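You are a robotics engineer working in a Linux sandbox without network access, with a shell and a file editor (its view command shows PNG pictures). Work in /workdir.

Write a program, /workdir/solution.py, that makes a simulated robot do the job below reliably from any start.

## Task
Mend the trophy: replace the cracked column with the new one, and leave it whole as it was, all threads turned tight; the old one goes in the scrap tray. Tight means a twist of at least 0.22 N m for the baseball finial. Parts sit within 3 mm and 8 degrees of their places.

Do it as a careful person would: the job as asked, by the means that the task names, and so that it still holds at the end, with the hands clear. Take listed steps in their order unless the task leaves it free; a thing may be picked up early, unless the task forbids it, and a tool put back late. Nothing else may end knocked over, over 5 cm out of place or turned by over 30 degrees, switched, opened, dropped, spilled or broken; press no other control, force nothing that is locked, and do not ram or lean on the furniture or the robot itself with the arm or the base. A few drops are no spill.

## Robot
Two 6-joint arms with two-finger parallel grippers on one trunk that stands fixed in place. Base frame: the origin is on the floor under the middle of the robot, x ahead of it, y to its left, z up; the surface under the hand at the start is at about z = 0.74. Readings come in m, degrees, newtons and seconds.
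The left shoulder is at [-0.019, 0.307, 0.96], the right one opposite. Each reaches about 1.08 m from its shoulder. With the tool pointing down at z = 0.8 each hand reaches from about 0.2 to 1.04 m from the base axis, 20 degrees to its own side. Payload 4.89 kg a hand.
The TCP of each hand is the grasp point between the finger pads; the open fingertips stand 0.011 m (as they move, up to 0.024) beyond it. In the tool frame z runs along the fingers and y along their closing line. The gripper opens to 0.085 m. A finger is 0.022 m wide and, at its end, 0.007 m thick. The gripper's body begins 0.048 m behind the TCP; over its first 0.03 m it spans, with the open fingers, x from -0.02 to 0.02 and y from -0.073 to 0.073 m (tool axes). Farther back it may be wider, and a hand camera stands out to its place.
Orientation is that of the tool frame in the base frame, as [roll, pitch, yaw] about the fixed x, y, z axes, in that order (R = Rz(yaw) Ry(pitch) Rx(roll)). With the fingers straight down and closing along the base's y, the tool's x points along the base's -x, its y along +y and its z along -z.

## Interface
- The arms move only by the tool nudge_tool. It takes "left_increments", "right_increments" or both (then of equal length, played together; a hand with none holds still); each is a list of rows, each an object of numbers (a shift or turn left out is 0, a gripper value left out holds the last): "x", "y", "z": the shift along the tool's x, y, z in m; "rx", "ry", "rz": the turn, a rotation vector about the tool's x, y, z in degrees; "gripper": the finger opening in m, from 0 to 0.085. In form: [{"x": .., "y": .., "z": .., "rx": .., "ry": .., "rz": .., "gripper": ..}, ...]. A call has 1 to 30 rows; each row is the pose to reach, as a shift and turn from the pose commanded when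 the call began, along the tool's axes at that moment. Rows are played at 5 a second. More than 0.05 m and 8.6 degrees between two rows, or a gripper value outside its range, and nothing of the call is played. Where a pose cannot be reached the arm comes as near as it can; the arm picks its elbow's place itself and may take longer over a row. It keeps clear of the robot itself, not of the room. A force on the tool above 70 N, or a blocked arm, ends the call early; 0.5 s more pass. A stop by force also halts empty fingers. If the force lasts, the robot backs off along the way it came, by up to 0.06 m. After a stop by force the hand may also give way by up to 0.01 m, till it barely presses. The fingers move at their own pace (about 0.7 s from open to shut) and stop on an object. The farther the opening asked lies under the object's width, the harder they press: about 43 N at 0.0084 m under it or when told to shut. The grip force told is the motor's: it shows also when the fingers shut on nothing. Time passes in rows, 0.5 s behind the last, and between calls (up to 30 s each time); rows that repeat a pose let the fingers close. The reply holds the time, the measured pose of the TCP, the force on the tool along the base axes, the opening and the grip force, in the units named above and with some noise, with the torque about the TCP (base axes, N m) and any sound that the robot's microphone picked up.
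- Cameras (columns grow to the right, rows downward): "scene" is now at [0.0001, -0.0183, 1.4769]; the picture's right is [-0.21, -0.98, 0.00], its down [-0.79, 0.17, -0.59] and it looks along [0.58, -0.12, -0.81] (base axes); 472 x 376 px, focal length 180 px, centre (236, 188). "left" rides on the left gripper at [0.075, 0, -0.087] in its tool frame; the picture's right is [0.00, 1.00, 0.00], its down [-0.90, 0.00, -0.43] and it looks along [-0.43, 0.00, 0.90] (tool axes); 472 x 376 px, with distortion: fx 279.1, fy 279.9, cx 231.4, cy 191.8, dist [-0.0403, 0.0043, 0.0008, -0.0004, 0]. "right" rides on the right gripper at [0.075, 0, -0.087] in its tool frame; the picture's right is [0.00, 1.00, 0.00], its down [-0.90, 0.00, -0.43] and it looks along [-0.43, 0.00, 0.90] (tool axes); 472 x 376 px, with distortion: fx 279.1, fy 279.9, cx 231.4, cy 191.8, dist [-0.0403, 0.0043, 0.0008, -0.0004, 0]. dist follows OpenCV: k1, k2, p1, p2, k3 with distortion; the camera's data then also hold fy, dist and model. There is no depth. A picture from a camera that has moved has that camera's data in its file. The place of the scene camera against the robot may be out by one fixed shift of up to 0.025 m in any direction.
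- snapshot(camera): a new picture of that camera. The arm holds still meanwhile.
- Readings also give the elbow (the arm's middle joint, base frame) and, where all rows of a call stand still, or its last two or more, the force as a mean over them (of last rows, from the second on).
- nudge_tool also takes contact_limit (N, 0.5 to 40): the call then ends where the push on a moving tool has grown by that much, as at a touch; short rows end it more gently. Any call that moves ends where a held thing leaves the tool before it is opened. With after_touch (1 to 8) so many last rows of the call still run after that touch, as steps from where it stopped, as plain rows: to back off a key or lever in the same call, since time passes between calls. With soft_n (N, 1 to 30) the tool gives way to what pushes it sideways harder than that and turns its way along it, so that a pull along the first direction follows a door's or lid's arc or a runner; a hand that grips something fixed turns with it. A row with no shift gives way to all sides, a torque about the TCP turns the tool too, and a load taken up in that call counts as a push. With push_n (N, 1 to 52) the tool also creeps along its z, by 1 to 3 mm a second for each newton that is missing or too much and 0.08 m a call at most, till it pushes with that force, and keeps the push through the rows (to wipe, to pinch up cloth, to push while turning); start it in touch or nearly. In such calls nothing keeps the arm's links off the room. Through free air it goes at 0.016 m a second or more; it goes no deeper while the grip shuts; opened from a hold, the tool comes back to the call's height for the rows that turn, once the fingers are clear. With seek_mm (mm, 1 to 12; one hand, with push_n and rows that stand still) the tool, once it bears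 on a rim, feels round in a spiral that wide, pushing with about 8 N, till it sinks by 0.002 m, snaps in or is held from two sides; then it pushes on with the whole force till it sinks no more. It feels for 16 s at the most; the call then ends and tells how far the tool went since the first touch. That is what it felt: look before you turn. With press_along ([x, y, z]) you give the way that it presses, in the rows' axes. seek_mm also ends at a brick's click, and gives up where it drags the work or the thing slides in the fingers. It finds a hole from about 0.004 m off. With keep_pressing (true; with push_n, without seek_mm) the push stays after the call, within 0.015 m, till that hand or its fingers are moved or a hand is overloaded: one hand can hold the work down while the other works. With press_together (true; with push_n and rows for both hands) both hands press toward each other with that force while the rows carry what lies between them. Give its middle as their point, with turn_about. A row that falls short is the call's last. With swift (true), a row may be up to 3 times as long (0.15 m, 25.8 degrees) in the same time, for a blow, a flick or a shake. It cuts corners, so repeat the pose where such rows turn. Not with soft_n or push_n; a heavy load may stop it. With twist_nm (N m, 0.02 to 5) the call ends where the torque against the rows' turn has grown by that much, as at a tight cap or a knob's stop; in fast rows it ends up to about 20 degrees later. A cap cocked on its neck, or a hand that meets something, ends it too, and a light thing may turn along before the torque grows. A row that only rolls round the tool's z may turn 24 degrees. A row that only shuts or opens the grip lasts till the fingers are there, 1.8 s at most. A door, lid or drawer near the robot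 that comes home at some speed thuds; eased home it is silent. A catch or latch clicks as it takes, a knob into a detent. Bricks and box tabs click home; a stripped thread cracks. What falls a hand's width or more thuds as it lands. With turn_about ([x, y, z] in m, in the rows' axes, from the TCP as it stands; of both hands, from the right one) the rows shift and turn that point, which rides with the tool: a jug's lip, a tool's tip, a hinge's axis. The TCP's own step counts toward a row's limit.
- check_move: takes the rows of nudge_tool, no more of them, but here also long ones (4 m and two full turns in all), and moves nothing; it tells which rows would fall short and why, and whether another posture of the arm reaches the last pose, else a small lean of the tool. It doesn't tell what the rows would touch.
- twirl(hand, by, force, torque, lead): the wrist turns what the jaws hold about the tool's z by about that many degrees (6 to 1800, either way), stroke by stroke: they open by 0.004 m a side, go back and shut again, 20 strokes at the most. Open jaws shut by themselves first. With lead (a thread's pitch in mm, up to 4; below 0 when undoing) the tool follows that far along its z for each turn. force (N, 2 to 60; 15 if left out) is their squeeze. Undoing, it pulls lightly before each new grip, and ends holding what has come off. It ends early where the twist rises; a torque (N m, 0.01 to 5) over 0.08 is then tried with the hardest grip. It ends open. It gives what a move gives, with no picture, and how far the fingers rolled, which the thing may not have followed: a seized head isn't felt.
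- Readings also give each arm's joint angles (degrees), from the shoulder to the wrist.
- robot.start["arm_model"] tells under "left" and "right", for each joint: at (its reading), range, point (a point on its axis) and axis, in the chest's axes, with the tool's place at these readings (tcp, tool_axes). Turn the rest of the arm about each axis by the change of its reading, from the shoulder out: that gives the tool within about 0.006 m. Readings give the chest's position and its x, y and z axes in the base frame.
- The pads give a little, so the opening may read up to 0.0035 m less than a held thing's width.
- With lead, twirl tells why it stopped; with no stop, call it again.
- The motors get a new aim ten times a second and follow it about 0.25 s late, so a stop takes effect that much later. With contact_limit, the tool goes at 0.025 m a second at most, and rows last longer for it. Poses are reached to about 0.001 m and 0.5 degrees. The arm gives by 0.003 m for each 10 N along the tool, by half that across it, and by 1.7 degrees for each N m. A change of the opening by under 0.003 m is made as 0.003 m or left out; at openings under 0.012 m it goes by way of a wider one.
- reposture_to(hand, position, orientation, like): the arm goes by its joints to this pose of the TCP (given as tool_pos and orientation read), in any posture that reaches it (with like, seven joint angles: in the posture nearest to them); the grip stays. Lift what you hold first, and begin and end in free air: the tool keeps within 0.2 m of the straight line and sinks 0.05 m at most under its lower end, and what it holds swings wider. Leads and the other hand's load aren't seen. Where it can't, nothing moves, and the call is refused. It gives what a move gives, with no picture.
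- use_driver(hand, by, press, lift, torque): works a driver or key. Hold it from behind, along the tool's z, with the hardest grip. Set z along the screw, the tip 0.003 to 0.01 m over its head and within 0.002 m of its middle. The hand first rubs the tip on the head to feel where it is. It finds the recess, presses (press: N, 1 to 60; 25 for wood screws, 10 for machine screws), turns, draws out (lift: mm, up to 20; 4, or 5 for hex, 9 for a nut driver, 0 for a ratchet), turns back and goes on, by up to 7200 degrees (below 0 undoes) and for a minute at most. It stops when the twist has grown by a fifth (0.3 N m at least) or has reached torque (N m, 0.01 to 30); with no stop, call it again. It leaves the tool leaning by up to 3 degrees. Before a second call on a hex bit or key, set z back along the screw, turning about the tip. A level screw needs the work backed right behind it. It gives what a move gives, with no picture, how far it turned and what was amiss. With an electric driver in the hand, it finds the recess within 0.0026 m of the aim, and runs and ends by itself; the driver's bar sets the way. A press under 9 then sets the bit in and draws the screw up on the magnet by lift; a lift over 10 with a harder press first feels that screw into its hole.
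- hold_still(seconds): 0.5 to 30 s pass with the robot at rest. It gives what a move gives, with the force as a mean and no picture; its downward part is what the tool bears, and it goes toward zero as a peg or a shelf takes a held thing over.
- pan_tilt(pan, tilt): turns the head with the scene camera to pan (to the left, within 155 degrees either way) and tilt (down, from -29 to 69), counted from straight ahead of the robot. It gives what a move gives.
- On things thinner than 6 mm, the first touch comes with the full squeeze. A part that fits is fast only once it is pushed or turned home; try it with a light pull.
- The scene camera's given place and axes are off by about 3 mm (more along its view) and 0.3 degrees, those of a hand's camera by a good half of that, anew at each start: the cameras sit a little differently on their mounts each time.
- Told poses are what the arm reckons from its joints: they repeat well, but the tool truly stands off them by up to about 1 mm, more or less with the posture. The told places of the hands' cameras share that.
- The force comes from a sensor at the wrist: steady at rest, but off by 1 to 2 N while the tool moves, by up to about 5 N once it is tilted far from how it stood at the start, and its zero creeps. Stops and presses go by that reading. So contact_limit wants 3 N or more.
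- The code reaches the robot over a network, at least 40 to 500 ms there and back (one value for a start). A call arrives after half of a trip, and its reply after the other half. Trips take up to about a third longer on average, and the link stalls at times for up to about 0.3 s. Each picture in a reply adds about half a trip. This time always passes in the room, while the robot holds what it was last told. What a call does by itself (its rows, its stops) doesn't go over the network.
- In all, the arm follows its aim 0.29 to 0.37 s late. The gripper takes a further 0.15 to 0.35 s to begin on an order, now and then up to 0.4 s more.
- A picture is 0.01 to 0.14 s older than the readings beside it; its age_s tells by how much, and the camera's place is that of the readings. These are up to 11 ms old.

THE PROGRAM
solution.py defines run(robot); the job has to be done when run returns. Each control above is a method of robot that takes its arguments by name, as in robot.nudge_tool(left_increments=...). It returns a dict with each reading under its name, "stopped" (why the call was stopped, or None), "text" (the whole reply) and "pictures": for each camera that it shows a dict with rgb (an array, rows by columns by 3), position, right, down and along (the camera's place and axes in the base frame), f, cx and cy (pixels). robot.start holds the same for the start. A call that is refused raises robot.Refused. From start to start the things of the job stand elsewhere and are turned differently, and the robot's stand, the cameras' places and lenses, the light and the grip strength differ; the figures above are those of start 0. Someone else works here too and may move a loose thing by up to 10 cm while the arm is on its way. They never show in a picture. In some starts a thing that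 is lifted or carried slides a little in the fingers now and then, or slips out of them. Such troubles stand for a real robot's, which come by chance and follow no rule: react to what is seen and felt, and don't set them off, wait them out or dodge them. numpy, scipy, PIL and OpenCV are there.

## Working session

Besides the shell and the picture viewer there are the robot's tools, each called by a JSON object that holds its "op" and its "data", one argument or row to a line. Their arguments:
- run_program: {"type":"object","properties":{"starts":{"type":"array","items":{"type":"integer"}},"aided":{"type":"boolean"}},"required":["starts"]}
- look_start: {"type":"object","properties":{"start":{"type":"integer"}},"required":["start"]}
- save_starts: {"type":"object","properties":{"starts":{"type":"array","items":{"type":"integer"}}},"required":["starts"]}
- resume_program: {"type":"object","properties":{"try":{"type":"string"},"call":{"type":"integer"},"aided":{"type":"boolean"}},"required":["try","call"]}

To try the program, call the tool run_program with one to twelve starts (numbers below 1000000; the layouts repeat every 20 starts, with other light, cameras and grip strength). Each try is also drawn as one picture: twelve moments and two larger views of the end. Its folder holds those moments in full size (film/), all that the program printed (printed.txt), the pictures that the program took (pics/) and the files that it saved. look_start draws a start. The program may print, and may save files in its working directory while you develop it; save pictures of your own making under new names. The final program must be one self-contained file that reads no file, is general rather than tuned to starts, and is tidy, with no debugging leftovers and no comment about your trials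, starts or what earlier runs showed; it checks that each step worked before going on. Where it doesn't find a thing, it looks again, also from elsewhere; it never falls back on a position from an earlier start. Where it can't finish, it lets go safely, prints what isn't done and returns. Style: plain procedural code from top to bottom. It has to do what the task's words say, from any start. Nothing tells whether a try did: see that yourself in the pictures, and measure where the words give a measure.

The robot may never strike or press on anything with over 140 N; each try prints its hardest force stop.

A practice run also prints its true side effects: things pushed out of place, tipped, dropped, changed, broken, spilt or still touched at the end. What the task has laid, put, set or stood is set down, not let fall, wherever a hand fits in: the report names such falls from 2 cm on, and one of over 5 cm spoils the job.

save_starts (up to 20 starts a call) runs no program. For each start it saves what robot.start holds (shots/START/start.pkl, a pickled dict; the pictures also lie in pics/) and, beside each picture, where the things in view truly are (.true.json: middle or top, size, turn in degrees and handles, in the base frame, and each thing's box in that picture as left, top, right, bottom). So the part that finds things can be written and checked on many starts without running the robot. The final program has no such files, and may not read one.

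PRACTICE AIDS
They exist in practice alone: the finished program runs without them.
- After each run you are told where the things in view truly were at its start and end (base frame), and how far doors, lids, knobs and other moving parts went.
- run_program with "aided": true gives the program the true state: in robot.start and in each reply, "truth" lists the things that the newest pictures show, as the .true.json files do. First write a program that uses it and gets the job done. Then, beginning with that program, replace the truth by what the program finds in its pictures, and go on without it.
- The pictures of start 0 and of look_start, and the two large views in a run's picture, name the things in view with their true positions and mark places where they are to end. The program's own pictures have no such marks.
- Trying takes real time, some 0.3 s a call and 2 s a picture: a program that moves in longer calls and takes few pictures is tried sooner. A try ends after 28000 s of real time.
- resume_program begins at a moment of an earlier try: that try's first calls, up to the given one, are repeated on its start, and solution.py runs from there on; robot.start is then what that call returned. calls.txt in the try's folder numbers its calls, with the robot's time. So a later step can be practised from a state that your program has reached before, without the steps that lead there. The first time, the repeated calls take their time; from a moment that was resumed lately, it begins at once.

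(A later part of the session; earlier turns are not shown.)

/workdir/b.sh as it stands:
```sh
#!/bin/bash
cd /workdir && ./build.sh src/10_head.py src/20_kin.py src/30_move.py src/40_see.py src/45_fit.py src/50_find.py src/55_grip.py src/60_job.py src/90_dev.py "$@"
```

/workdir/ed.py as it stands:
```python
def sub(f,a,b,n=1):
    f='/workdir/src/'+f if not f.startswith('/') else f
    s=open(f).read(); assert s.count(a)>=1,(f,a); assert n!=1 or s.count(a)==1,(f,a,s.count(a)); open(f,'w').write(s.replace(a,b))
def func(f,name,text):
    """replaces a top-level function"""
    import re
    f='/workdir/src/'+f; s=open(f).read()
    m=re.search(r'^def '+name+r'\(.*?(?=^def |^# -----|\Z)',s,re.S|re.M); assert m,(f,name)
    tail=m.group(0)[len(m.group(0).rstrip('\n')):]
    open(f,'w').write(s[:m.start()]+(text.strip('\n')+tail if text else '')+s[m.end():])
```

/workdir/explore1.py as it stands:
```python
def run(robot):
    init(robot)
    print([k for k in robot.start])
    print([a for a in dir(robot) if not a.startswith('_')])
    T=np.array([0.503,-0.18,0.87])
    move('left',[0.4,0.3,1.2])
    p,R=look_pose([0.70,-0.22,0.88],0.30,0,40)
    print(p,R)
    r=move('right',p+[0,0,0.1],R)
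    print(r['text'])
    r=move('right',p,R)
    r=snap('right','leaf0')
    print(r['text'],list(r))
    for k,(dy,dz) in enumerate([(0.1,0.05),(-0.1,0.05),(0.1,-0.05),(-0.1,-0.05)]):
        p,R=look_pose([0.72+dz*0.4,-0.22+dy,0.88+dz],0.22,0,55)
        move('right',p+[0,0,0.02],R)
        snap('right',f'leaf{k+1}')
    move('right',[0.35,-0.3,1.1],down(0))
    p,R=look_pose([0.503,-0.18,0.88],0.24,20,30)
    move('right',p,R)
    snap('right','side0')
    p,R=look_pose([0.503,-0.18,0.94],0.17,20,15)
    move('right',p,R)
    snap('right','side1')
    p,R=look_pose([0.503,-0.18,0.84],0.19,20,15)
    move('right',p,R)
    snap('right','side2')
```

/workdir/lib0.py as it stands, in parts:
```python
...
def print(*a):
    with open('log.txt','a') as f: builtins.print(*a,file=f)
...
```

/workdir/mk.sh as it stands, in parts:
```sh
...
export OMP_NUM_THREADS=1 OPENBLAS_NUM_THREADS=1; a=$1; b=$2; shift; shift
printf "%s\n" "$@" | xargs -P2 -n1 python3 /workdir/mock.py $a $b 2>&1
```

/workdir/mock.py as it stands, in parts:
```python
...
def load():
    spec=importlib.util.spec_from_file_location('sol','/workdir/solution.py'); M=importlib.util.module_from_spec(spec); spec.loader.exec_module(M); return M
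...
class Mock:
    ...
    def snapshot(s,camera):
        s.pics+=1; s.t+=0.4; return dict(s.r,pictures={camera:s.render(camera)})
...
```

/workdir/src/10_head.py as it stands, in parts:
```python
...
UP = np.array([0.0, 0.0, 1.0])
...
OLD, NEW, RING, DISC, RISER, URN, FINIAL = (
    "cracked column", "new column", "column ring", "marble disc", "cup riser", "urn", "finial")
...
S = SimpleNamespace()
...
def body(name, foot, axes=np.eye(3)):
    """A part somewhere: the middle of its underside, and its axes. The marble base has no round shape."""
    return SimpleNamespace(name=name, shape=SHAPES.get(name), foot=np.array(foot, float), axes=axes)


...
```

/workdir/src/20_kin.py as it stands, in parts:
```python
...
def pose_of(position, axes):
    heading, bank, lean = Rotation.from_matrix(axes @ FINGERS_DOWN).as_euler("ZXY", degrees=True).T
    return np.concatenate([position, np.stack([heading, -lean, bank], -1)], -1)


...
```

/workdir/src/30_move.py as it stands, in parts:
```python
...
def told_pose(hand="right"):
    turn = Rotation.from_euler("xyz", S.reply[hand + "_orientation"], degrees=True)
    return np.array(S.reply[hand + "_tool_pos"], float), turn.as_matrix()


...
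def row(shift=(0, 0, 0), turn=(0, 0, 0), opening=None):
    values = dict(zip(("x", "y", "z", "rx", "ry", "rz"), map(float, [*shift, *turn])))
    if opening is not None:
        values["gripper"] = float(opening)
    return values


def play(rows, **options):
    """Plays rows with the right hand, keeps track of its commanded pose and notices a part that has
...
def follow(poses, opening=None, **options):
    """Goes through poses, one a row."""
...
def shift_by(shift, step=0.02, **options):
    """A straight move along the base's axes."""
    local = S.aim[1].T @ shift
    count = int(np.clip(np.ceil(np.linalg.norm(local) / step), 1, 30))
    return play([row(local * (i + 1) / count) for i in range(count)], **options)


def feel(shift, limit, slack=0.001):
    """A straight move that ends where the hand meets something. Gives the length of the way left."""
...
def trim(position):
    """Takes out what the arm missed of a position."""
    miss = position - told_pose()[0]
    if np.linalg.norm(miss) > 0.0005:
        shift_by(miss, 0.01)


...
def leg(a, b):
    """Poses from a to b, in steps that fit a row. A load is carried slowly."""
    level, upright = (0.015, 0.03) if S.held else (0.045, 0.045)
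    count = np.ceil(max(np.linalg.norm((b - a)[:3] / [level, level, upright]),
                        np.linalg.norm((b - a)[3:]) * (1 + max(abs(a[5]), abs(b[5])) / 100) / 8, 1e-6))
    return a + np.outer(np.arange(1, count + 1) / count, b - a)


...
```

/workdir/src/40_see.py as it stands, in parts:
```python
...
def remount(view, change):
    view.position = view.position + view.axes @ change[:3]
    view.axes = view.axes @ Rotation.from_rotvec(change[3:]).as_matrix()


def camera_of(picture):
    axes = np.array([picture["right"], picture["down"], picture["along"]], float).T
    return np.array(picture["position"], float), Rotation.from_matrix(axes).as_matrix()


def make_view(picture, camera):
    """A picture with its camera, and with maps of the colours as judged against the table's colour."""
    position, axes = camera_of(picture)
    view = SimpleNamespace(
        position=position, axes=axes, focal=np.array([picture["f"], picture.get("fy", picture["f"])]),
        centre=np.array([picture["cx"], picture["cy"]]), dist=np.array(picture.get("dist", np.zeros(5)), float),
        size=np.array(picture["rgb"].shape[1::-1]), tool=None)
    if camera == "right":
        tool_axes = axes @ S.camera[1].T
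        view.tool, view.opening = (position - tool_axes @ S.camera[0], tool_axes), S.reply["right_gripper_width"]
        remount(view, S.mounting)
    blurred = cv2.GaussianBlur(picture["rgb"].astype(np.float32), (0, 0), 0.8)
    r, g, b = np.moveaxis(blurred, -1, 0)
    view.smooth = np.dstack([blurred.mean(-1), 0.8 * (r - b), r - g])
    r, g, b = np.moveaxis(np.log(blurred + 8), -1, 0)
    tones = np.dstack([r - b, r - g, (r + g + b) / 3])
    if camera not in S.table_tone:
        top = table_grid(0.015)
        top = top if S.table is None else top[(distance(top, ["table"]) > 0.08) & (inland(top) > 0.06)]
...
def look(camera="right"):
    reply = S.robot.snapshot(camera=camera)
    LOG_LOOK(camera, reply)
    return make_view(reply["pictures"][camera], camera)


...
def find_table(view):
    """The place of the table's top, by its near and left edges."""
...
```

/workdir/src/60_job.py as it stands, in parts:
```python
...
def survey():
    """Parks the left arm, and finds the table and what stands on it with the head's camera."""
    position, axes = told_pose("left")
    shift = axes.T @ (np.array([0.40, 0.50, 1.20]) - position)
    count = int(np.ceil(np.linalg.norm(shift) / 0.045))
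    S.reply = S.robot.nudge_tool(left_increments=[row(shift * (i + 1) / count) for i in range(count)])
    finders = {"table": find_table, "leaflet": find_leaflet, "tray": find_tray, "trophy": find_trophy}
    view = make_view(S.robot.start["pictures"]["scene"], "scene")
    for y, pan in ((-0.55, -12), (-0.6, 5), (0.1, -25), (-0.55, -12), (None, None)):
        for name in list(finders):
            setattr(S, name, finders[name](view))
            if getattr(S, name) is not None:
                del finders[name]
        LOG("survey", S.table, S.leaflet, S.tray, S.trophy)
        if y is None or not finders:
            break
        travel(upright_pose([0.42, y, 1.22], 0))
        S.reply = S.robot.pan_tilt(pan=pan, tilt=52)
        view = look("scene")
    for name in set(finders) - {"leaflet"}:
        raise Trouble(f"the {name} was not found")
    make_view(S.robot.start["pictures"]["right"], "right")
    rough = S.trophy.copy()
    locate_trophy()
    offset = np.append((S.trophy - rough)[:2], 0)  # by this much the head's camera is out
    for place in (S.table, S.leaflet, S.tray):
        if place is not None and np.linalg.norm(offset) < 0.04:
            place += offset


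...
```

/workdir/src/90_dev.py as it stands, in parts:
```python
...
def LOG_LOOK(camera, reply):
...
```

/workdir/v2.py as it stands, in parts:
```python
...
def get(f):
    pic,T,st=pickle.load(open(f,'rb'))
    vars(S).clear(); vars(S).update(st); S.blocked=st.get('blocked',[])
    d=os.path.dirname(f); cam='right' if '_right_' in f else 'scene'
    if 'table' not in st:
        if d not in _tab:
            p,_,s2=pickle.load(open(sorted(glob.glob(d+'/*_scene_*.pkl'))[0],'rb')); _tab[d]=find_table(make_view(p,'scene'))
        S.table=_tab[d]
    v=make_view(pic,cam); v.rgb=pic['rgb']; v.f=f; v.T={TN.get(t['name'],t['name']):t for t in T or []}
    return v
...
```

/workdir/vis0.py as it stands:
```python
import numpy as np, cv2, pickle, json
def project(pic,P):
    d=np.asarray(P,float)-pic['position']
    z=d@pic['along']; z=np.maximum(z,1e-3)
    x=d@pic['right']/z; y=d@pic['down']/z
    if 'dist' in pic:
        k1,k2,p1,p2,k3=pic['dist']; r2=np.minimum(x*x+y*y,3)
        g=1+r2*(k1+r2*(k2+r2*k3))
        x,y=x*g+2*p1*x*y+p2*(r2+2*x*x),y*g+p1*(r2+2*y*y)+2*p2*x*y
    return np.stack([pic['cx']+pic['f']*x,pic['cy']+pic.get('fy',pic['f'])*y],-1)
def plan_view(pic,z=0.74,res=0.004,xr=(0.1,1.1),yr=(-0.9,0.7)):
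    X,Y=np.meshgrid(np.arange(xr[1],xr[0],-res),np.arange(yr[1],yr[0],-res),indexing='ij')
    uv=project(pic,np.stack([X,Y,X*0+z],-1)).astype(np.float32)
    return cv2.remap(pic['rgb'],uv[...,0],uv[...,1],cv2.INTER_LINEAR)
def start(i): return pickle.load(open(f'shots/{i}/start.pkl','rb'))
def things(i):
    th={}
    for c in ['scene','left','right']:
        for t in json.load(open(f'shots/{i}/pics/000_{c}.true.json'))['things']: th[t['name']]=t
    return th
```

```bash
cd /workdir && python3 - <<'E'
from ed import *
sub('40_see.py','''def make_view(picture, camera):
    """A picture with its camera, and with maps of the colours as judged against the table's colour."""
    position, axes = camera_of(picture)
''','''def make_view(picture, camera):
    """The newest picture with its camera, and with maps of the colours as judged against the table's colour."""
    position, axes = camera_of(picture)
''')
sub('40_see.py','''        tool_axes = axes @ S.camera[1].T
        view.tool, view.opening = (position - tool_axes @ S.camera[0], tool_axes), S.reply["right_gripper_width"]
        remount(view, S.mounting)''','''        view.tool, view.opening = (told_pose()[0], axes @ S.camera[1].T), S.reply["right_gripper_width"]
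        view.position = view.tool[0] + view.tool[1] @ S.camera[0]
        remount(view, S.mounting)''')
sub('40_see.py','''    reply = S.robot.snapshot(camera=camera)
    LOG_LOOK(camera, reply)
    return make_view(reply["pictures"][camera], camera)''','''    S.reply = S.robot.snapshot(camera=camera)
    LOG_LOOK(camera, S.reply)
    return make_view(S.reply["pictures"][camera], camera)''')
E
grep -n "snapshot" -A12 mock.py | head -60; grep -rn "snapshot" explore1.py | head -3; ls runs | head -5; ls runs/001_start0 2>/dev/null | head
```

```text
96:    def snapshot(s,camera):
97-        s.pics+=1; s.t+=0.4; return dict(s.r,pictures={camera:s.render(camera)})
98-    def pan_tilt(s,**k): return dict(s.r)
99-    def stacktop(s):
100-        M=s.M; return 0.74+0.037+sum(M.SHAPES[n].height for n in M.S.stack)
101-    def onrod(s,b): return np.linalg.norm(b.foot[:2]-s.M.S.trophy[:2])<0.004 and b.foot[2]<0.959 and s.M.tilt(b)<20
102-    def floor(s,b):
103-        M=s.M
104-        if s.onrod(b): return 0.955 if b.name==M.FINIAL else s.stacktop()
105-        if np.linalg.norm(b.foot[:2]-M.S.trophy[:2])<b.shape.width/2 and b.foot[2]>0.95: return 0.959
106-        return 0.744 if max(M.box_gaps(M.middle(b),M.S.tray,M.TRAY)[:2])<0 else 0.74
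107-    def standing(s,b): return s.M.flipped(b) if b.shape.two_faced and b.axes[2,2]<0 else b
108-    def lay(s,name,xy,tip,yaw):
002_start0
003_start0
004_start1
004_start2
004_start3
```

```bash
cd /workdir && cat mock.py
```

```text
"""kinematic mock with a painter renderer and chance troubles"""
import sys,os,copy,numpy as np,pickle,importlib.util,time,cv2,traceback,io,contextlib
from types import SimpleNamespace as NS
from scipy.spatial.transform import Rotation as Rot
import vis0
def load():
    spec=importlib.util.spec_from_file_location('sol','/workdir/solution.py'); M=importlib.util.module_from_spec(spec); spec.loader.exec_module(M); return M
COL={'gold':(205,160,60),'dark':(62,72,92),'blue':(35,55,130),'white':(215,218,228),None:(120,120,125)}
def lathe_quads(shape,n=28):
    o=shape.outline; a=np.arange(n+1)*2*np.pi/n; Q=[];dark=[]
    for k,((r0,z0),(r1,z1)) in enumerate(zip(o,o[1:])):
        m=max(1,int(abs(z1-z0)/0.008))
        for j in range(m):
            ra,rb=r0+(r1-r0)*j/m,r0+(r1-r0)*(j+1)/m; za,zb=z0+(z1-z0)*j/m,z0+(z1-z0)*(j+1)/m
            P=lambda r,z,a:np.stack([r*np.cos(a),r*np.sin(a),z+0*a],-1)
            Q.append(np.stack([P(ra,za,a[:-1]),P(ra,za,a[1:]),P(rb,zb,a[1:]),P(rb,zb,a[:-1])],1))
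            dark+=[0.55 if min(r0,r1)==0 else (0.6 if shape.colour in('dark','blue') and 0.004<abs(z1-z0)<0.005 else 1)]*n
    return np.vstack(Q),np.array(dark)
def box_quads(lo,hi,cell=0.012):
    Q=[]
    for ax in range(3):
        u,v=(ax+1)%3,(ax+2)%3
        us,vs=[np.linspace(lo[k],hi[k],int((hi[k]-lo[k])/cell)+2) for k in (u,v)]
        for side,w in ((-1,lo[ax]),(1,hi[ax])):
            for u0,u1 in zip(us,us[1:]):
                for v0,v1 in zip(vs,vs[1:]):
                    q=np.zeros((4,3)); q[:,ax]=w; q[:,u]=[u0,u1,u1,u0]; q[:,v]=[v0,v0,v1,v1]; Q.append(q[::side])
    return np.array(Q)
class Mock:
    class Refused(Exception): pass
    def __init__(s,i,seed,slip,move):
        s.M=M=load(); s.rng=np.random.default_rng(seed); s.slip,s.move=slip,move
        s.start=dict(vis0.start(i)); th=vis0.things(i)
        s.r={k:v for k,v in s.start.items() if k not in('pictures',)}
        s.p=np.array(s.r['right_tool_pos']); s.R=Rot.from_euler('xyz',s.r['right_orientation'],degrees=True).as_matrix()
        s.w=0.085; s.held=None; s.t=0; s.out=0.0; s.ev=[]; s.pics=0; s.calls=0; s.tight=True; s.mingap=1; s.minroom=1
        W=M.S; W.arm=M.measure_arm(s.start); W.unscrewed=0; W.held=None
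        b=th['trophy base']; W.trophy=np.array([*b['centre'][:2],b['yaw']]); W.stack=[M.OLD,M.RING,M.DISC,M.RISER,M.URN,M.FINIAL]; s.urnyaw=b['yaw']
        W.table=W.leaflet=W.tray=None; W.loose={}; W.table_tone={}; W.mounting=np.zeros(6)
        v=M.make_view(s.start['pictures']['scene'],'scene'); W.table=M.find_table(v); W.leaflet=M.find_leaflet(v); W.tray=M.find_tray(v)
        c=th['new column']['centre'] if 'new column' in th else NEWAT[i]
        W.loose={M.NEW:M.body(M.NEW,[c[0],c[1],0.74])}
        pos,ax=M.camera_of(s.start['pictures']['right']); s.cam=s.R.T@(pos-s.p),s.R.T@ax
        s.mount=np.r_[s.rng.normal(0,0.001,3),s.rng.normal(0,0.002,3)]; s.sceneoff=s.rng.normal(0,0.006,3)
        s.mesh={n:lathe_quads(sh) for n,sh in M.SHAPES.items()}
        H=[]
        for half in np.split(M.HANDLES,2):
            for a,b2 in zip(half,half[1:]):
                for t in (0,.33,.67): q=a+t*(b2-a); H.append(box_quads(q-0.002,q+0.002))
        H=np.vstack(H); s.mesh[M.URN]=(np.vstack([s.mesh[M.URN][0],H]),np.r_[s.mesh[M.URN][1],np.ones(len(H))])
        s.base=box_quads([-.065,-.045,0],[.065,.045,.032],0.006)
        s.tray=np.vstack([box_quads([-.07,-.085,0],[.07,.085,.004],0.008)]+[box_quads([x-.002,-.085,0],[x+.002,.085,.03]) for x in(-.068,.068)]+[box_quads([-.07,y-.002,0],[.07,y+.002,.03]) for y in(-.083,.083)])
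        s.pic0=s.start['pictures']; s.start['pictures']={c:s.render(c) for c in('scene','right')}
    def note(s,*a): s.ev.append('%d:'%s.t+' '.join(map(str,a))); s.log('MOCK',*a)
    def log(s,*a):
        with open('log.txt','a') as f: print(*a,file=f)
    def bodies(s):
        M=s.M; B=M.trophy_bodies()+list(M.S.loose.values())
        for b in B:
            if b.name==M.URN and M.URN in M.S.stack: b.axes=M.turned(s.urnyaw)
        return B+([s.inhand()] if s.held else [])
    def inhand(s): return s.M.body(s.held.name,s.p+s.R@s.held.foot,s.R@s.held.axes)
    def render(s,cam):
        M=s.M; W=M.S; pic=dict(s.pic0[cam])
        if cam=='right':
            ax=s.R@s.cam[1]; pic.update(position=s.p+s.R@s.cam[0],right=ax[:,0],down=ax[:,1],along=ax[:,2])
        pos,ax=M.camera_of(pic)
        v=NS(position=pos,axes=ax,focal=np.array([pic['f'],pic.get('fy',pic['f'])]),centre=np.array([pic['cx'],pic['cy']]),dist=np.array(pic.get('dist',np.zeros(5))))
        if cam=='right': M.remount(v,s.mount)
        else: v.position=v.position+s.sceneoff
        K=3; im=np.zeros((376*K,472*K,3),np.uint8); im[:]=(150,105,50)
        def paint(Q,C,sort=True,shade=True):
            n=M.unit(np.cross(Q[:,2]-Q[:,0],Q[:,3]-Q[:,1])); c=Q.mean(1); d=v.position-c; z=(Q-v.position)@v.axes[:,2]
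            px=M.project(v,Q); keep=((n*d).sum(1)>0)&(z.min(1)>0.015)&(np.abs(px-[236,188]).max(-1).min(1)<330)&(np.abs(px).max((1,2))<900)
            if shade: C=C*(0.55+0.35*np.maximum(n@M.unit(np.array([-.3,.2,.9])),0)+0.15*np.maximum((n*M.unit(d)).sum(1),0))[:,None]
            idx=np.flatnonzero(keep); idx=idx[np.argsort(-np.linalg.norm(d[idx],axis=1))]
            P=np.round(((px+0.5)*K-0.5)*16).astype(np.int32); C=np.clip(C,0,255).astype(int).tolist()
            for k in idx: cv2.fillConvexPoly(im,P[k],C[k],cv2.LINE_8,4)
        if not hasattr(s,'tab'):
            g=M.table_grid(0.02).reshape(-1,3)+[0.01,0.01,0]
            s.tab=g[:,None]+0.0101*np.array([[-1,-1,0],[1,-1,0],[1,1,0],[-1,1,0]])
        paint(s.tab,np.tile((150.,145,135),(len(s.tab),1)),shade=False)
        Q=[];C=[]
        def add(q,foot,axes,col,dark=None): Q.append(foot+q@axes.T); C.append(np.outer(np.ones(len(q)) if dark is None else dark,col))
        for b in s.bodies():
            if b.shape is None: add(s.base,b.foot,b.axes,COL['white'])
            else: add(s.mesh[b.name][0],b.foot,b.axes,(62,72,92) if b.name==M.OLD else COL[b.shape.colour],s.mesh[b.name][1])
        add(s.tray,np.r_[W.tray[:2],.74],M.turned(W.tray[2]),(170,38,38))
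        if W.leaflet is not None:
            A=M.turned(W.leaflet[2]); add(box_quads([-.21,0,-.002],[.21,.327,0],0.02),np.r_[W.leaflet[:2],.74]-A[:,1]*M.LEAFLET[1]/2,A@Rot.from_euler('x',54,degrees=True).as_matrix(),(235,238,250))
        tip=M.finger_reach(s.w)
        for y0,y1 in((s.w/2,s.w/2+.007),(-s.w/2-.007,-s.w/2)): add(box_quads([-.011,y0,tip-.05],[.011,y1,tip],0.006),s.p,s.R,(40,40,42))
        paint(np.vstack(Q),np.vstack(C))
        im=cv2.GaussianBlur(cv2.resize(im,(472,376),interpolation=cv2.INTER_AREA).astype(np.float32),(0,0),0.6)
        pic['rgb']=np.clip(im+s.rng.normal(0,1.5,im.shape),0,255).astype(np.uint8); return pic
    def snapshot(s,camera):
        s.pics+=1; s.t+=0.4; return dict(s.r,pictures={camera:s.render(camera)})
    def pan_tilt(s,**k): return dict(s.r)
    def stacktop(s):
        M=s.M; return 0.74+0.037+sum(M.SHAPES[n].height for n in M.S.stack)
    def onrod(s,b): return np.linalg.norm(b.foot[:2]-s.M.S.trophy[:2])<0.004 and b.foot[2]<0.959 and s.M.tilt(b)<20
    def floor(s,b):
        M=s.M
        if s.onrod(b): return 0.955 if b.name==M.FINIAL else s.stacktop()
        if np.linalg.norm(b.foot[:2]-M.S.trophy[:2])<b.shape.width/2 and b.foot[2]>0.95: return 0.959
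        return 0.744 if max(M.box_gaps(M.middle(b),M.S.tray,M.TRAY)[:2])<0 else 0.74
    def standing(s,b): return s.M.flipped(b) if b.shape.two_faced and b.axes[2,2]<0 else b
    def lay(s,name,xy,tip,yaw):
        M=s.M; b=M.body(name,np.zeros(3),M.turned(yaw)@Rot.from_euler('y',tip,degrees=True).as_matrix())
        b.foot+=[*(xy-M.middle(b)[:2]),0]; b.foot[2]+=(0.744 if max(M.box_gaps(M.middle(b),M.S.tray,M.TRAY)[:2])<0 else 0.74)-M.underside(b); M.S.loose[name]=b
    def spot(s,name,near,r):
        M=s.M
        for k in range(500):
            xy=near[:2]+s.rng.uniform(-1,1,2)*r*(1+k/100)/1.42
            if M.distance(np.r_[xy,0.75],['table',name])>0.032 and M.inland(np.r_[xy,0.75])>0.04: return xy
    LIE={'new column':[0,90,90],'cracked column':[0,90,90],'column ring':[0],'marble disc':[0],'cup riser':[0,105,180],'urn':[0,65,120],'finial':[0,82,82]}
    def release(s,fall=False):
        M=s.M; W=M.S; b=s.standing(s.inhand()); s.held=None; n=b.name
        if s.onrod(b):
            W.stack.append(n); gap=b.foot[2]-s.stacktop()+b.shape.height
            if n==M.URN: s.urnyaw=M.bearing(b.axes[:,0])
            if n==M.FINIAL: W.unscrewed=0.008; s.tight=False
            elif gap>0.003: s.note('let fall on rod',n,round(gap,4))
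        elif fall: s.lay(n,s.spot(n,b.foot,0.06),s.rng.choice(s.LIE[n]),s.rng.uniform(0,360)); s.note('landed',n,M.middle(W.loose[n]).round(3),round(M.tilt(W.loose[n])))
        else:
            gap=M.underside(b)-s.floor(b)
            if gap>0.003: s.note('let fall',n,round(gap,4))
            t=M.tilt(b); up=t<25
            if not up: s.note('set down tilted',n,round(t))
            s.lay(n,M.middle(b)[:2],0 if up else min([x for x in s.LIE[n] if x] or [0],key=lambda x:abs(x-t)),M.bearing(b.axes[:,0 if up else 2]))
    def grip(s,w):
        M=s.M; W=M.S
        if s.held and w>s.w+0.003: s.release()
        s.fin=False
        if s.held: return
        if w<s.w:
            for b in s.bodies():
                if b.name not in s.LIE: continue
                pts=np.vstack([M.circle(r,h,48) for r,h in zip(b.shape.radii[::3],b.shape.heights[::3])]); L=(b.foot+pts@b.axes.T-s.p)@s.R
                L=L[(np.abs(L[:,0])<0.011)&(L[:,2]<M.finger_reach(w+0.01))&(L[:,2]>-0.03)]
                if len(L) and np.abs(L[:,1]).max()<s.w/2+0.002 and np.ptp(L[:,1])>w and (b.name in W.loose or b.name==W.stack[-1]):
                    s.w=np.ptp(L[:,1])-0.002; off=(L[:,1].max()+L[:,1].min())/2
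                    if abs(off)>0.003: s.note('off-centre grip',b.name,round(off,4))
                    if b.name==M.FINIAL and b.name in W.stack and W.unscrewed<0.0079: s.fin=True; return
                    s.held=M.body(b.name,s.R.T@(b.foot-s.p)-[0,off,0],s.R.T@b.axes)
                    W.loose.pop(b.name) if b.name in W.loose else W.stack.pop(); return
        s.w=w
    fin=False
    def nudge_tool(s,right_increments=None,left_increments=None,**kw):
        M=s.M; W=M.S; stop=None; rows=right_increments or []; assert len(rows)<=30; s.calls+=1
        p0,R0=s.p,s.R; F=[0,0,0]; T=[0,0,0]
        if s.fin and not hasattr(s,'z0'): s.z0=0
        for r in rows:
            p=p0+R0@[r['x'],r['y'],r['z']]; R=R0@Rot.from_rotvec([r['rx'],r['ry'],r['rz']],degrees=True).as_matrix()
            rv=Rot.from_matrix(s.R.T@R).as_rotvec(degrees=True); d=np.linalg.norm(p-s.p)
            if d>0.05 or not(np.linalg.norm(rv)<=8.6 or (abs(rv[2])<=24 and np.hypot(*rv[:2])<0.1 and d<0.001)): s.note('REFUSED',d,rv); raise s.Refused('row')
            s.t+=max(0.2,d/0.025 if 'contact_limit' in kw else 0)
            a=s.p; s.R=R; n=int(d/0.0005)+1 if 'contact_limit' in kw else 1
            for k in range(1,n+1):
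                q=s.p; s.p=a+(p-a)*k/n; down=s.p[2]<q[2]-1e-6
                if s.held and down:
                    b=s.standing(s.inhand())
                    if M.underside(b)<s.floor(b)-0.0015:
                        stop='force'; 
                        if 'contact_limit' not in kw: s.note('RAM with',b.name)
                if down and not s.fin and M.FINIAL in W.stack and np.linalg.norm(s.p[:2]-W.trophy[:2])<0.005 and s.p[2]-M.finger_reach(s.w)<0.942: stop='force'
                if stop: break
            if s.held and s.held.name==M.FINIAL and s.onrod(s.inhand()) and rv[2]>1 and s.inhand().foot[2]<0.9555:
                s.release(); s.fin=True; W.unscrewed=0.00789
            if s.fin:
                W.unscrewed=W.unscrewed-rv[2]/360*0.00125
                if rv[2]<0 and W.unscrewed<0.0001: T=[0,0,0.4]
                if W.unscrewed<=0: W.unscrewed=0; T=[0,0,0.45]; s.tight=True; stop='twist' if 'twist_nm' in kw else None
                elif W.unscrewed>=0.008:
                    W.unscrewed=0.008; s.w+=0.01; s.grip(s.w-0.02)
                elif r['z']<-0.001 and not rv[2]: F=[0,0,-4]
            pose=M.pose_of(s.p,s.R); room,roll,_=M.arm_at(pose); s.minroom=min(s.minroom,room)
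            if not(abs(roll)<175 and abs(roll-s.r['right_joint angles'][6])<60): s.note('ROLL',round(float(roll)),round(s.r['right_joint angles'][6]))
            s.r['right_joint angles']=[0]*6+[float(roll)]
            if 'gripper' in r: s.grip(r['gripper'])
            near=[b.name for b in W.loose.values() if np.linalg.norm(M.middle(b)-s.p)<0.045]+['trophy']*bool(np.linalg.norm(s.p[:2]-W.trophy[:2])<0.035)
            W.held=s.held; g=M.clearance(pose,s.w,near+['table']*bool(s.held),loaded=bool(s.held)); W.held=None
            if g<s.mingap: s.mingap=g; s.where=round(s.t)
            if s.held and d>0.002 and not stop:
                if s.rng.random()<s.slip: s.note('SLIP',s.held.name); s.release(True); s.w=max(s.w-0.01,0)
                elif s.rng.random()<s.slip*3 and not s.onrod(s.inhand()):
                    b=M.move_bodies([s.held],s.rng.normal(0,0.0015,3)*[1,0,1],[0,s.rng.normal(0,0.04),0],M.middle(s.held))[0]; s.held=b; s.log('MOCK slide')
            if d>0.01 and W.loose and s.rng.random()<s.move:
                n=s.rng.choice(list(W.loose)); b=W.loose[n]
                if np.linalg.norm(M.middle(b)-s.p)>0.1 and n!=M.OLD: s.lay(n,s.spot(n,b.foot,0.1),M.tilt(b),M.bearing(b.axes[:,0])+s.rng.normal(0,15)); s.note('MOVED',n,(M.middle(W.loose[n])-M.middle(b)).round(3))
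            if stop: break
        s.t+=0.8
        s.r.update({'right_tool_pos':s.p.tolist(),'right_orientation':Rot.from_matrix(s.R).as_euler('xyz',degrees=True).tolist(),'right_gripper_width':float(s.w),'stopped':stop,'clock':round(s.t,1),'right_mean force':F,'right_force':F,'right_wrist_torque':T,'text':''})
        return dict(s.r)
NEWAT={}
if __name__=='__main__':
    slip,move=float(sys.argv[1]),float(sys.argv[2])
    for i in map(int,sys.argv[3:]):
        os.chdir('/workdir'); m=Mock(i%20,i,slip,move); P=load(); M=m.M
        os.system(f'rm -rf /tmp/mock/{i}'); os.makedirs(f'/tmp/mock/{i}'); os.chdir(f'/tmp/mock/{i}'); t=time.process_time(); out=io.StringIO()
        try:
            with contextlib.redirect_stdout(out): P.run(m)
        except Exception: print(i,traceback.format_exc()[-900:])
        W=M.S; ok=W.stack==[M.NEW,M.RING,M.DISC,M.RISER,M.URN,M.FINIAL] and W.unscrewed==0 and m.tight and abs(M.wrap(m.urnyaw-W.trophy[2],180))<6 and abs(M.underside(W.loose[M.OLD])-0.744)<1e-3
        print(i,'OK' if ok else 'FAIL','sim',round(m.t),'calls',m.calls,'pics',m.pics,'cpu',round(time.process_time()-t),'room',round(m.minroom,3),'gap',round(m.mingap,3),m.where,'|','; '.join(m.ev)[:600],'|',out.getvalue().replace('\n',' ').replace('The trophy is mended, and the cracked column is in the scrap tray.','done').replace('Mishap: the ','')[:600],flush=True)
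```

```bash
cd /workdir && cat build.sh; head -40 x7.py; grep -n "snapshot" runs/014_start33/calls.txt | sed -n '86,90p'; grep -n -A3 "^37[0-9] " runs/014_start33/calls.txt | head -0; awk '$2>686 && $2<696' runs/014_start33/calls.txt
```

```text
#!/bin/bash
cd /workdir && cat "$@" > solution.py && python3 -m py_compile solution.py && wc -l solution.py

def run(robot):
    S.robot, S.reply = robot, robot.start
    S.arm, S.aim = measure_arm(robot.start), told_pose()
    position, axes = camera_of(robot.start["pictures"]["right"])
    S.camera = S.aim[1].T @ (position - S.aim[0]), S.aim[1].T @ axes
    S.mounting, S.table_tone = np.zeros(6), {}
    S.leaflet = S.tray = S.trophy = S.free = S.held = None
    S.stack, S.loose, S.unscrewed = [OLD,RING,DISC,RISER,URN,FINIAL], {}, 0.0
    survey()
    c=[t for t in robot.start["truth"] if t["name"]=="new column"][0]["centre"]; S.loose[NEW]=body(NEW,[c[0],c[1],TABLE])
    gap=distance(S.free+0.01*UP,["table"]); spot=S.free[np.argmax(np.minimum(gap,0.13)-0.2*np.linalg.norm(S.free[:,:2]-[0.48,-0.2],axis=1))]
    for lean in (0,27):
        P=poses_at(spot+0.05*UP,np.arange(0,360,10.),lean); pose=P[choose(P,0.03*UP,0.085)[0]]
        travel(pose); out=[]
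        for w in (0.085,0.066,0.055,0.047,0.037,0.015):
            open_to(w); a=np.radians(lean); model=finger_reach(w)*np.cos(a)+0.011*np.sin(a)
            shift_by((TABLE+model+0.004-told_pose()[0][2])*UP); play([row()]*3); f0=S.reply["right_mean force"][2]; s=""
            for k in range(7):
                d=S.aim[1].T@(-0.0012*UP); play([row(d)]*3); z=told_pose()[0][2]-TABLE-model; f=S.reply["right_mean force"][2]-f0
                s+=" %.1f/%.0f"%(z*1000,f)
                if f>3: break
            print(lean,w,s); shift_by(0.015*UP)
    shift_by(0.1*UP)
346:346 679.0 s snapshot
348:348 686.5 s snapshot
350:350 688.9 s snapshot
356:356 703.2 s snapshot
361:361 710.4 s snapshot
347 686.4 s nudge_tool
348 686.5 s snapshot
349 688.7 s nudge_tool
350 688.9 s snapshot
351 691.5 s nudge_tool
352 692.6 s nudge_tool
353 694.5 s nudge_tool
```

```bash
cd /workdir && python3 - <<'E'
from ed import *
sub('40_see.py','''def make_view(picture, camera):
    """The newest picture with its camera, and with maps of the colours as judged against the table's colour."""
    position, axes = camera_of(picture)
''','''def make_view(reply, camera):
    """A picture with its camera, and with maps of the colours as judged against the table's colour."""
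    picture = reply["pictures"][camera]
    position, axes = camera_of(picture)
''')
sub('40_see.py','''        view.tool, view.opening = (told_pose()[0], axes @ S.camera[1].T), S.reply["right_gripper_width"]
''','''        view.tool, view.opening = (np.array(reply["right_tool_pos"]), axes @ S.camera[1].T), reply["right_gripper_width"]
''')
sub('40_see.py','''make_view(S.reply["pictures"][camera], camera)''','''make_view(S.reply, camera)''')
sub('60_job.py','make_view(S.robot.start["pictures"]["scene"], "scene")','make_view(S.robot.start, "scene")')
sub('60_job.py','make_view(S.robot.start["pictures"]["right"], "right")','make_view(S.robot.start, "right")')
sub('/workdir/mock.py',"M.make_view(s.start['pictures']['scene'],'scene')","M.make_view(s.start,'scene')")
sub('/workdir/v2.py',"find_table(make_view(p,'scene'))","find_table(make_view({'pictures':{'scene':p}},'scene'))")
sub('/workdir/v2.py',"v=make_view(pic,cam);","v=make_view(dict(st['reply'],pictures={cam:pic}),cam);")
E
cat > x8.py <<'E'

def run(robot):
    import glob
    _, _, st = _pickle.load(open(glob.glob("/workdir/runs/014_start33/088*.pkl")[0], "rb"))
    vars(S).update(st); S.robot = robot
    S.reply = robot.snapshot(camera="right"); print(sorted(S.reply))
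    S.aim = told_pose()
    head = pose_of(*S.aim)[3]
    S.held = body(FINIAL, [0, 0, S.held.foot[2]], np.diag([1., -1, -1]))
    def tr():
        T = {t["name"]: t for t in S.reply["truth"]}
        return T["baseball finial"]["centre"], T["baseball finial"]["tilt"], T["trophy base"]["centre"], T["trophy base"]["tilt"]
    c = np.array([0.399, -0.1878])
    for dx, dy in [(0, y) for y in np.arange(-4, 4.1, 1)] + [(x, 0) for x in np.arange(-4, 4.1, 1)] + [(0, 0)]:
        follow(leg(pose_of(*S.aim), np.r_[c + [dx / 1000, dy / 1000], 1.0, head, 0, 0]))
        trim(np.r_[c + [dx / 1000, dy / 1000], 1.0])
        p0 = told_pose()[0]
        feel(-0.016 * UP, 3)
        play([row()] * 3)
        print(dx, dy, "above", ((p0[:2] - c) * 1000).round(1), "at", ((told_pose()[0] - [*c, 0.99]) * 1000).round(1), S.reply["right_mean force"], S.reply["right_wrist_torque"], tr())
        shift_by((1.0 - told_pose()[0][2]) * UP)
E
./b.sh x8.py
```

```text
1744 solution.py
```

{"op": "resume_program", "data": {
  "try": "014_start33",
  "call": 350,
  "aided": true
}}

```text
start 33: the program crashed; ended at 689 s after 1 calls; force stops 0; side effects: bt ball is still touched; picture: runs/015_start33/film.png
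truly, at the start (base frame, m): trophy base middle [0.399, -0.188, 0.849], turned -132.0 degrees; new column middle [0.383, -0.331, 0.775], turned -154.0 degrees; marble disc middle [0.399, -0.188, 0.866], turned -132.0 degrees; cup riser middle [0.399, -0.188, 0.886], turned -132.0 degrees; trophy urn middle [0.399, -0.188, 0.923], turned -132.0 degrees; baseball finial middle [0.399, -0.188, 0.971], turned -132.0 degrees; cracked column middle [0.399, -0.188, 0.812], turned -132.0 degrees; scrap top [0.41, 0.19, 0.744], turned -90.0 degrees
truly, at the end (base frame, m): trophy base middle [0.399, -0.188, 0.849], turned -131.0 degrees; new column middle [0.399, -0.188, 0.812], turned 89.0 degrees; marble disc middle [0.4, -0.188, 0.866], turned -127.0 degrees; cup riser middle [0.399, -0.188, 0.886], turned -139.0 degrees; trophy urn middle [0.399, -0.188, 0.923], turned -130.0 degrees; baseball finial middle [0.399, -0.186, 0.998], turned 132.0 degrees; cracked column middle [0.413, 0.191, 0.779], turned -62.0 degrees; scrap top [0.41, 0.19, 0.744], turned -90.0 degrees; trophy leaflet middle [0.661, -0.268, 0.873], turned -76.0 degrees
['pictures', 'stopped', 'taken', 'text', 'truth']
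Traceback (most recent call last):
  File "solution.py", line 1730, in run
    S.aim = told_pose()
            ~~~~~~~~~^^
  File "solution.py", line 292, in told_pose
    turn = Rotation.from_euler("xyz", S.reply[hand + "_orientation"], degrees=True)
                                      ~~~~~~~^^^^^^^^^^^^^^^^^^^^^^^
KeyError: 'right_orientation'
```

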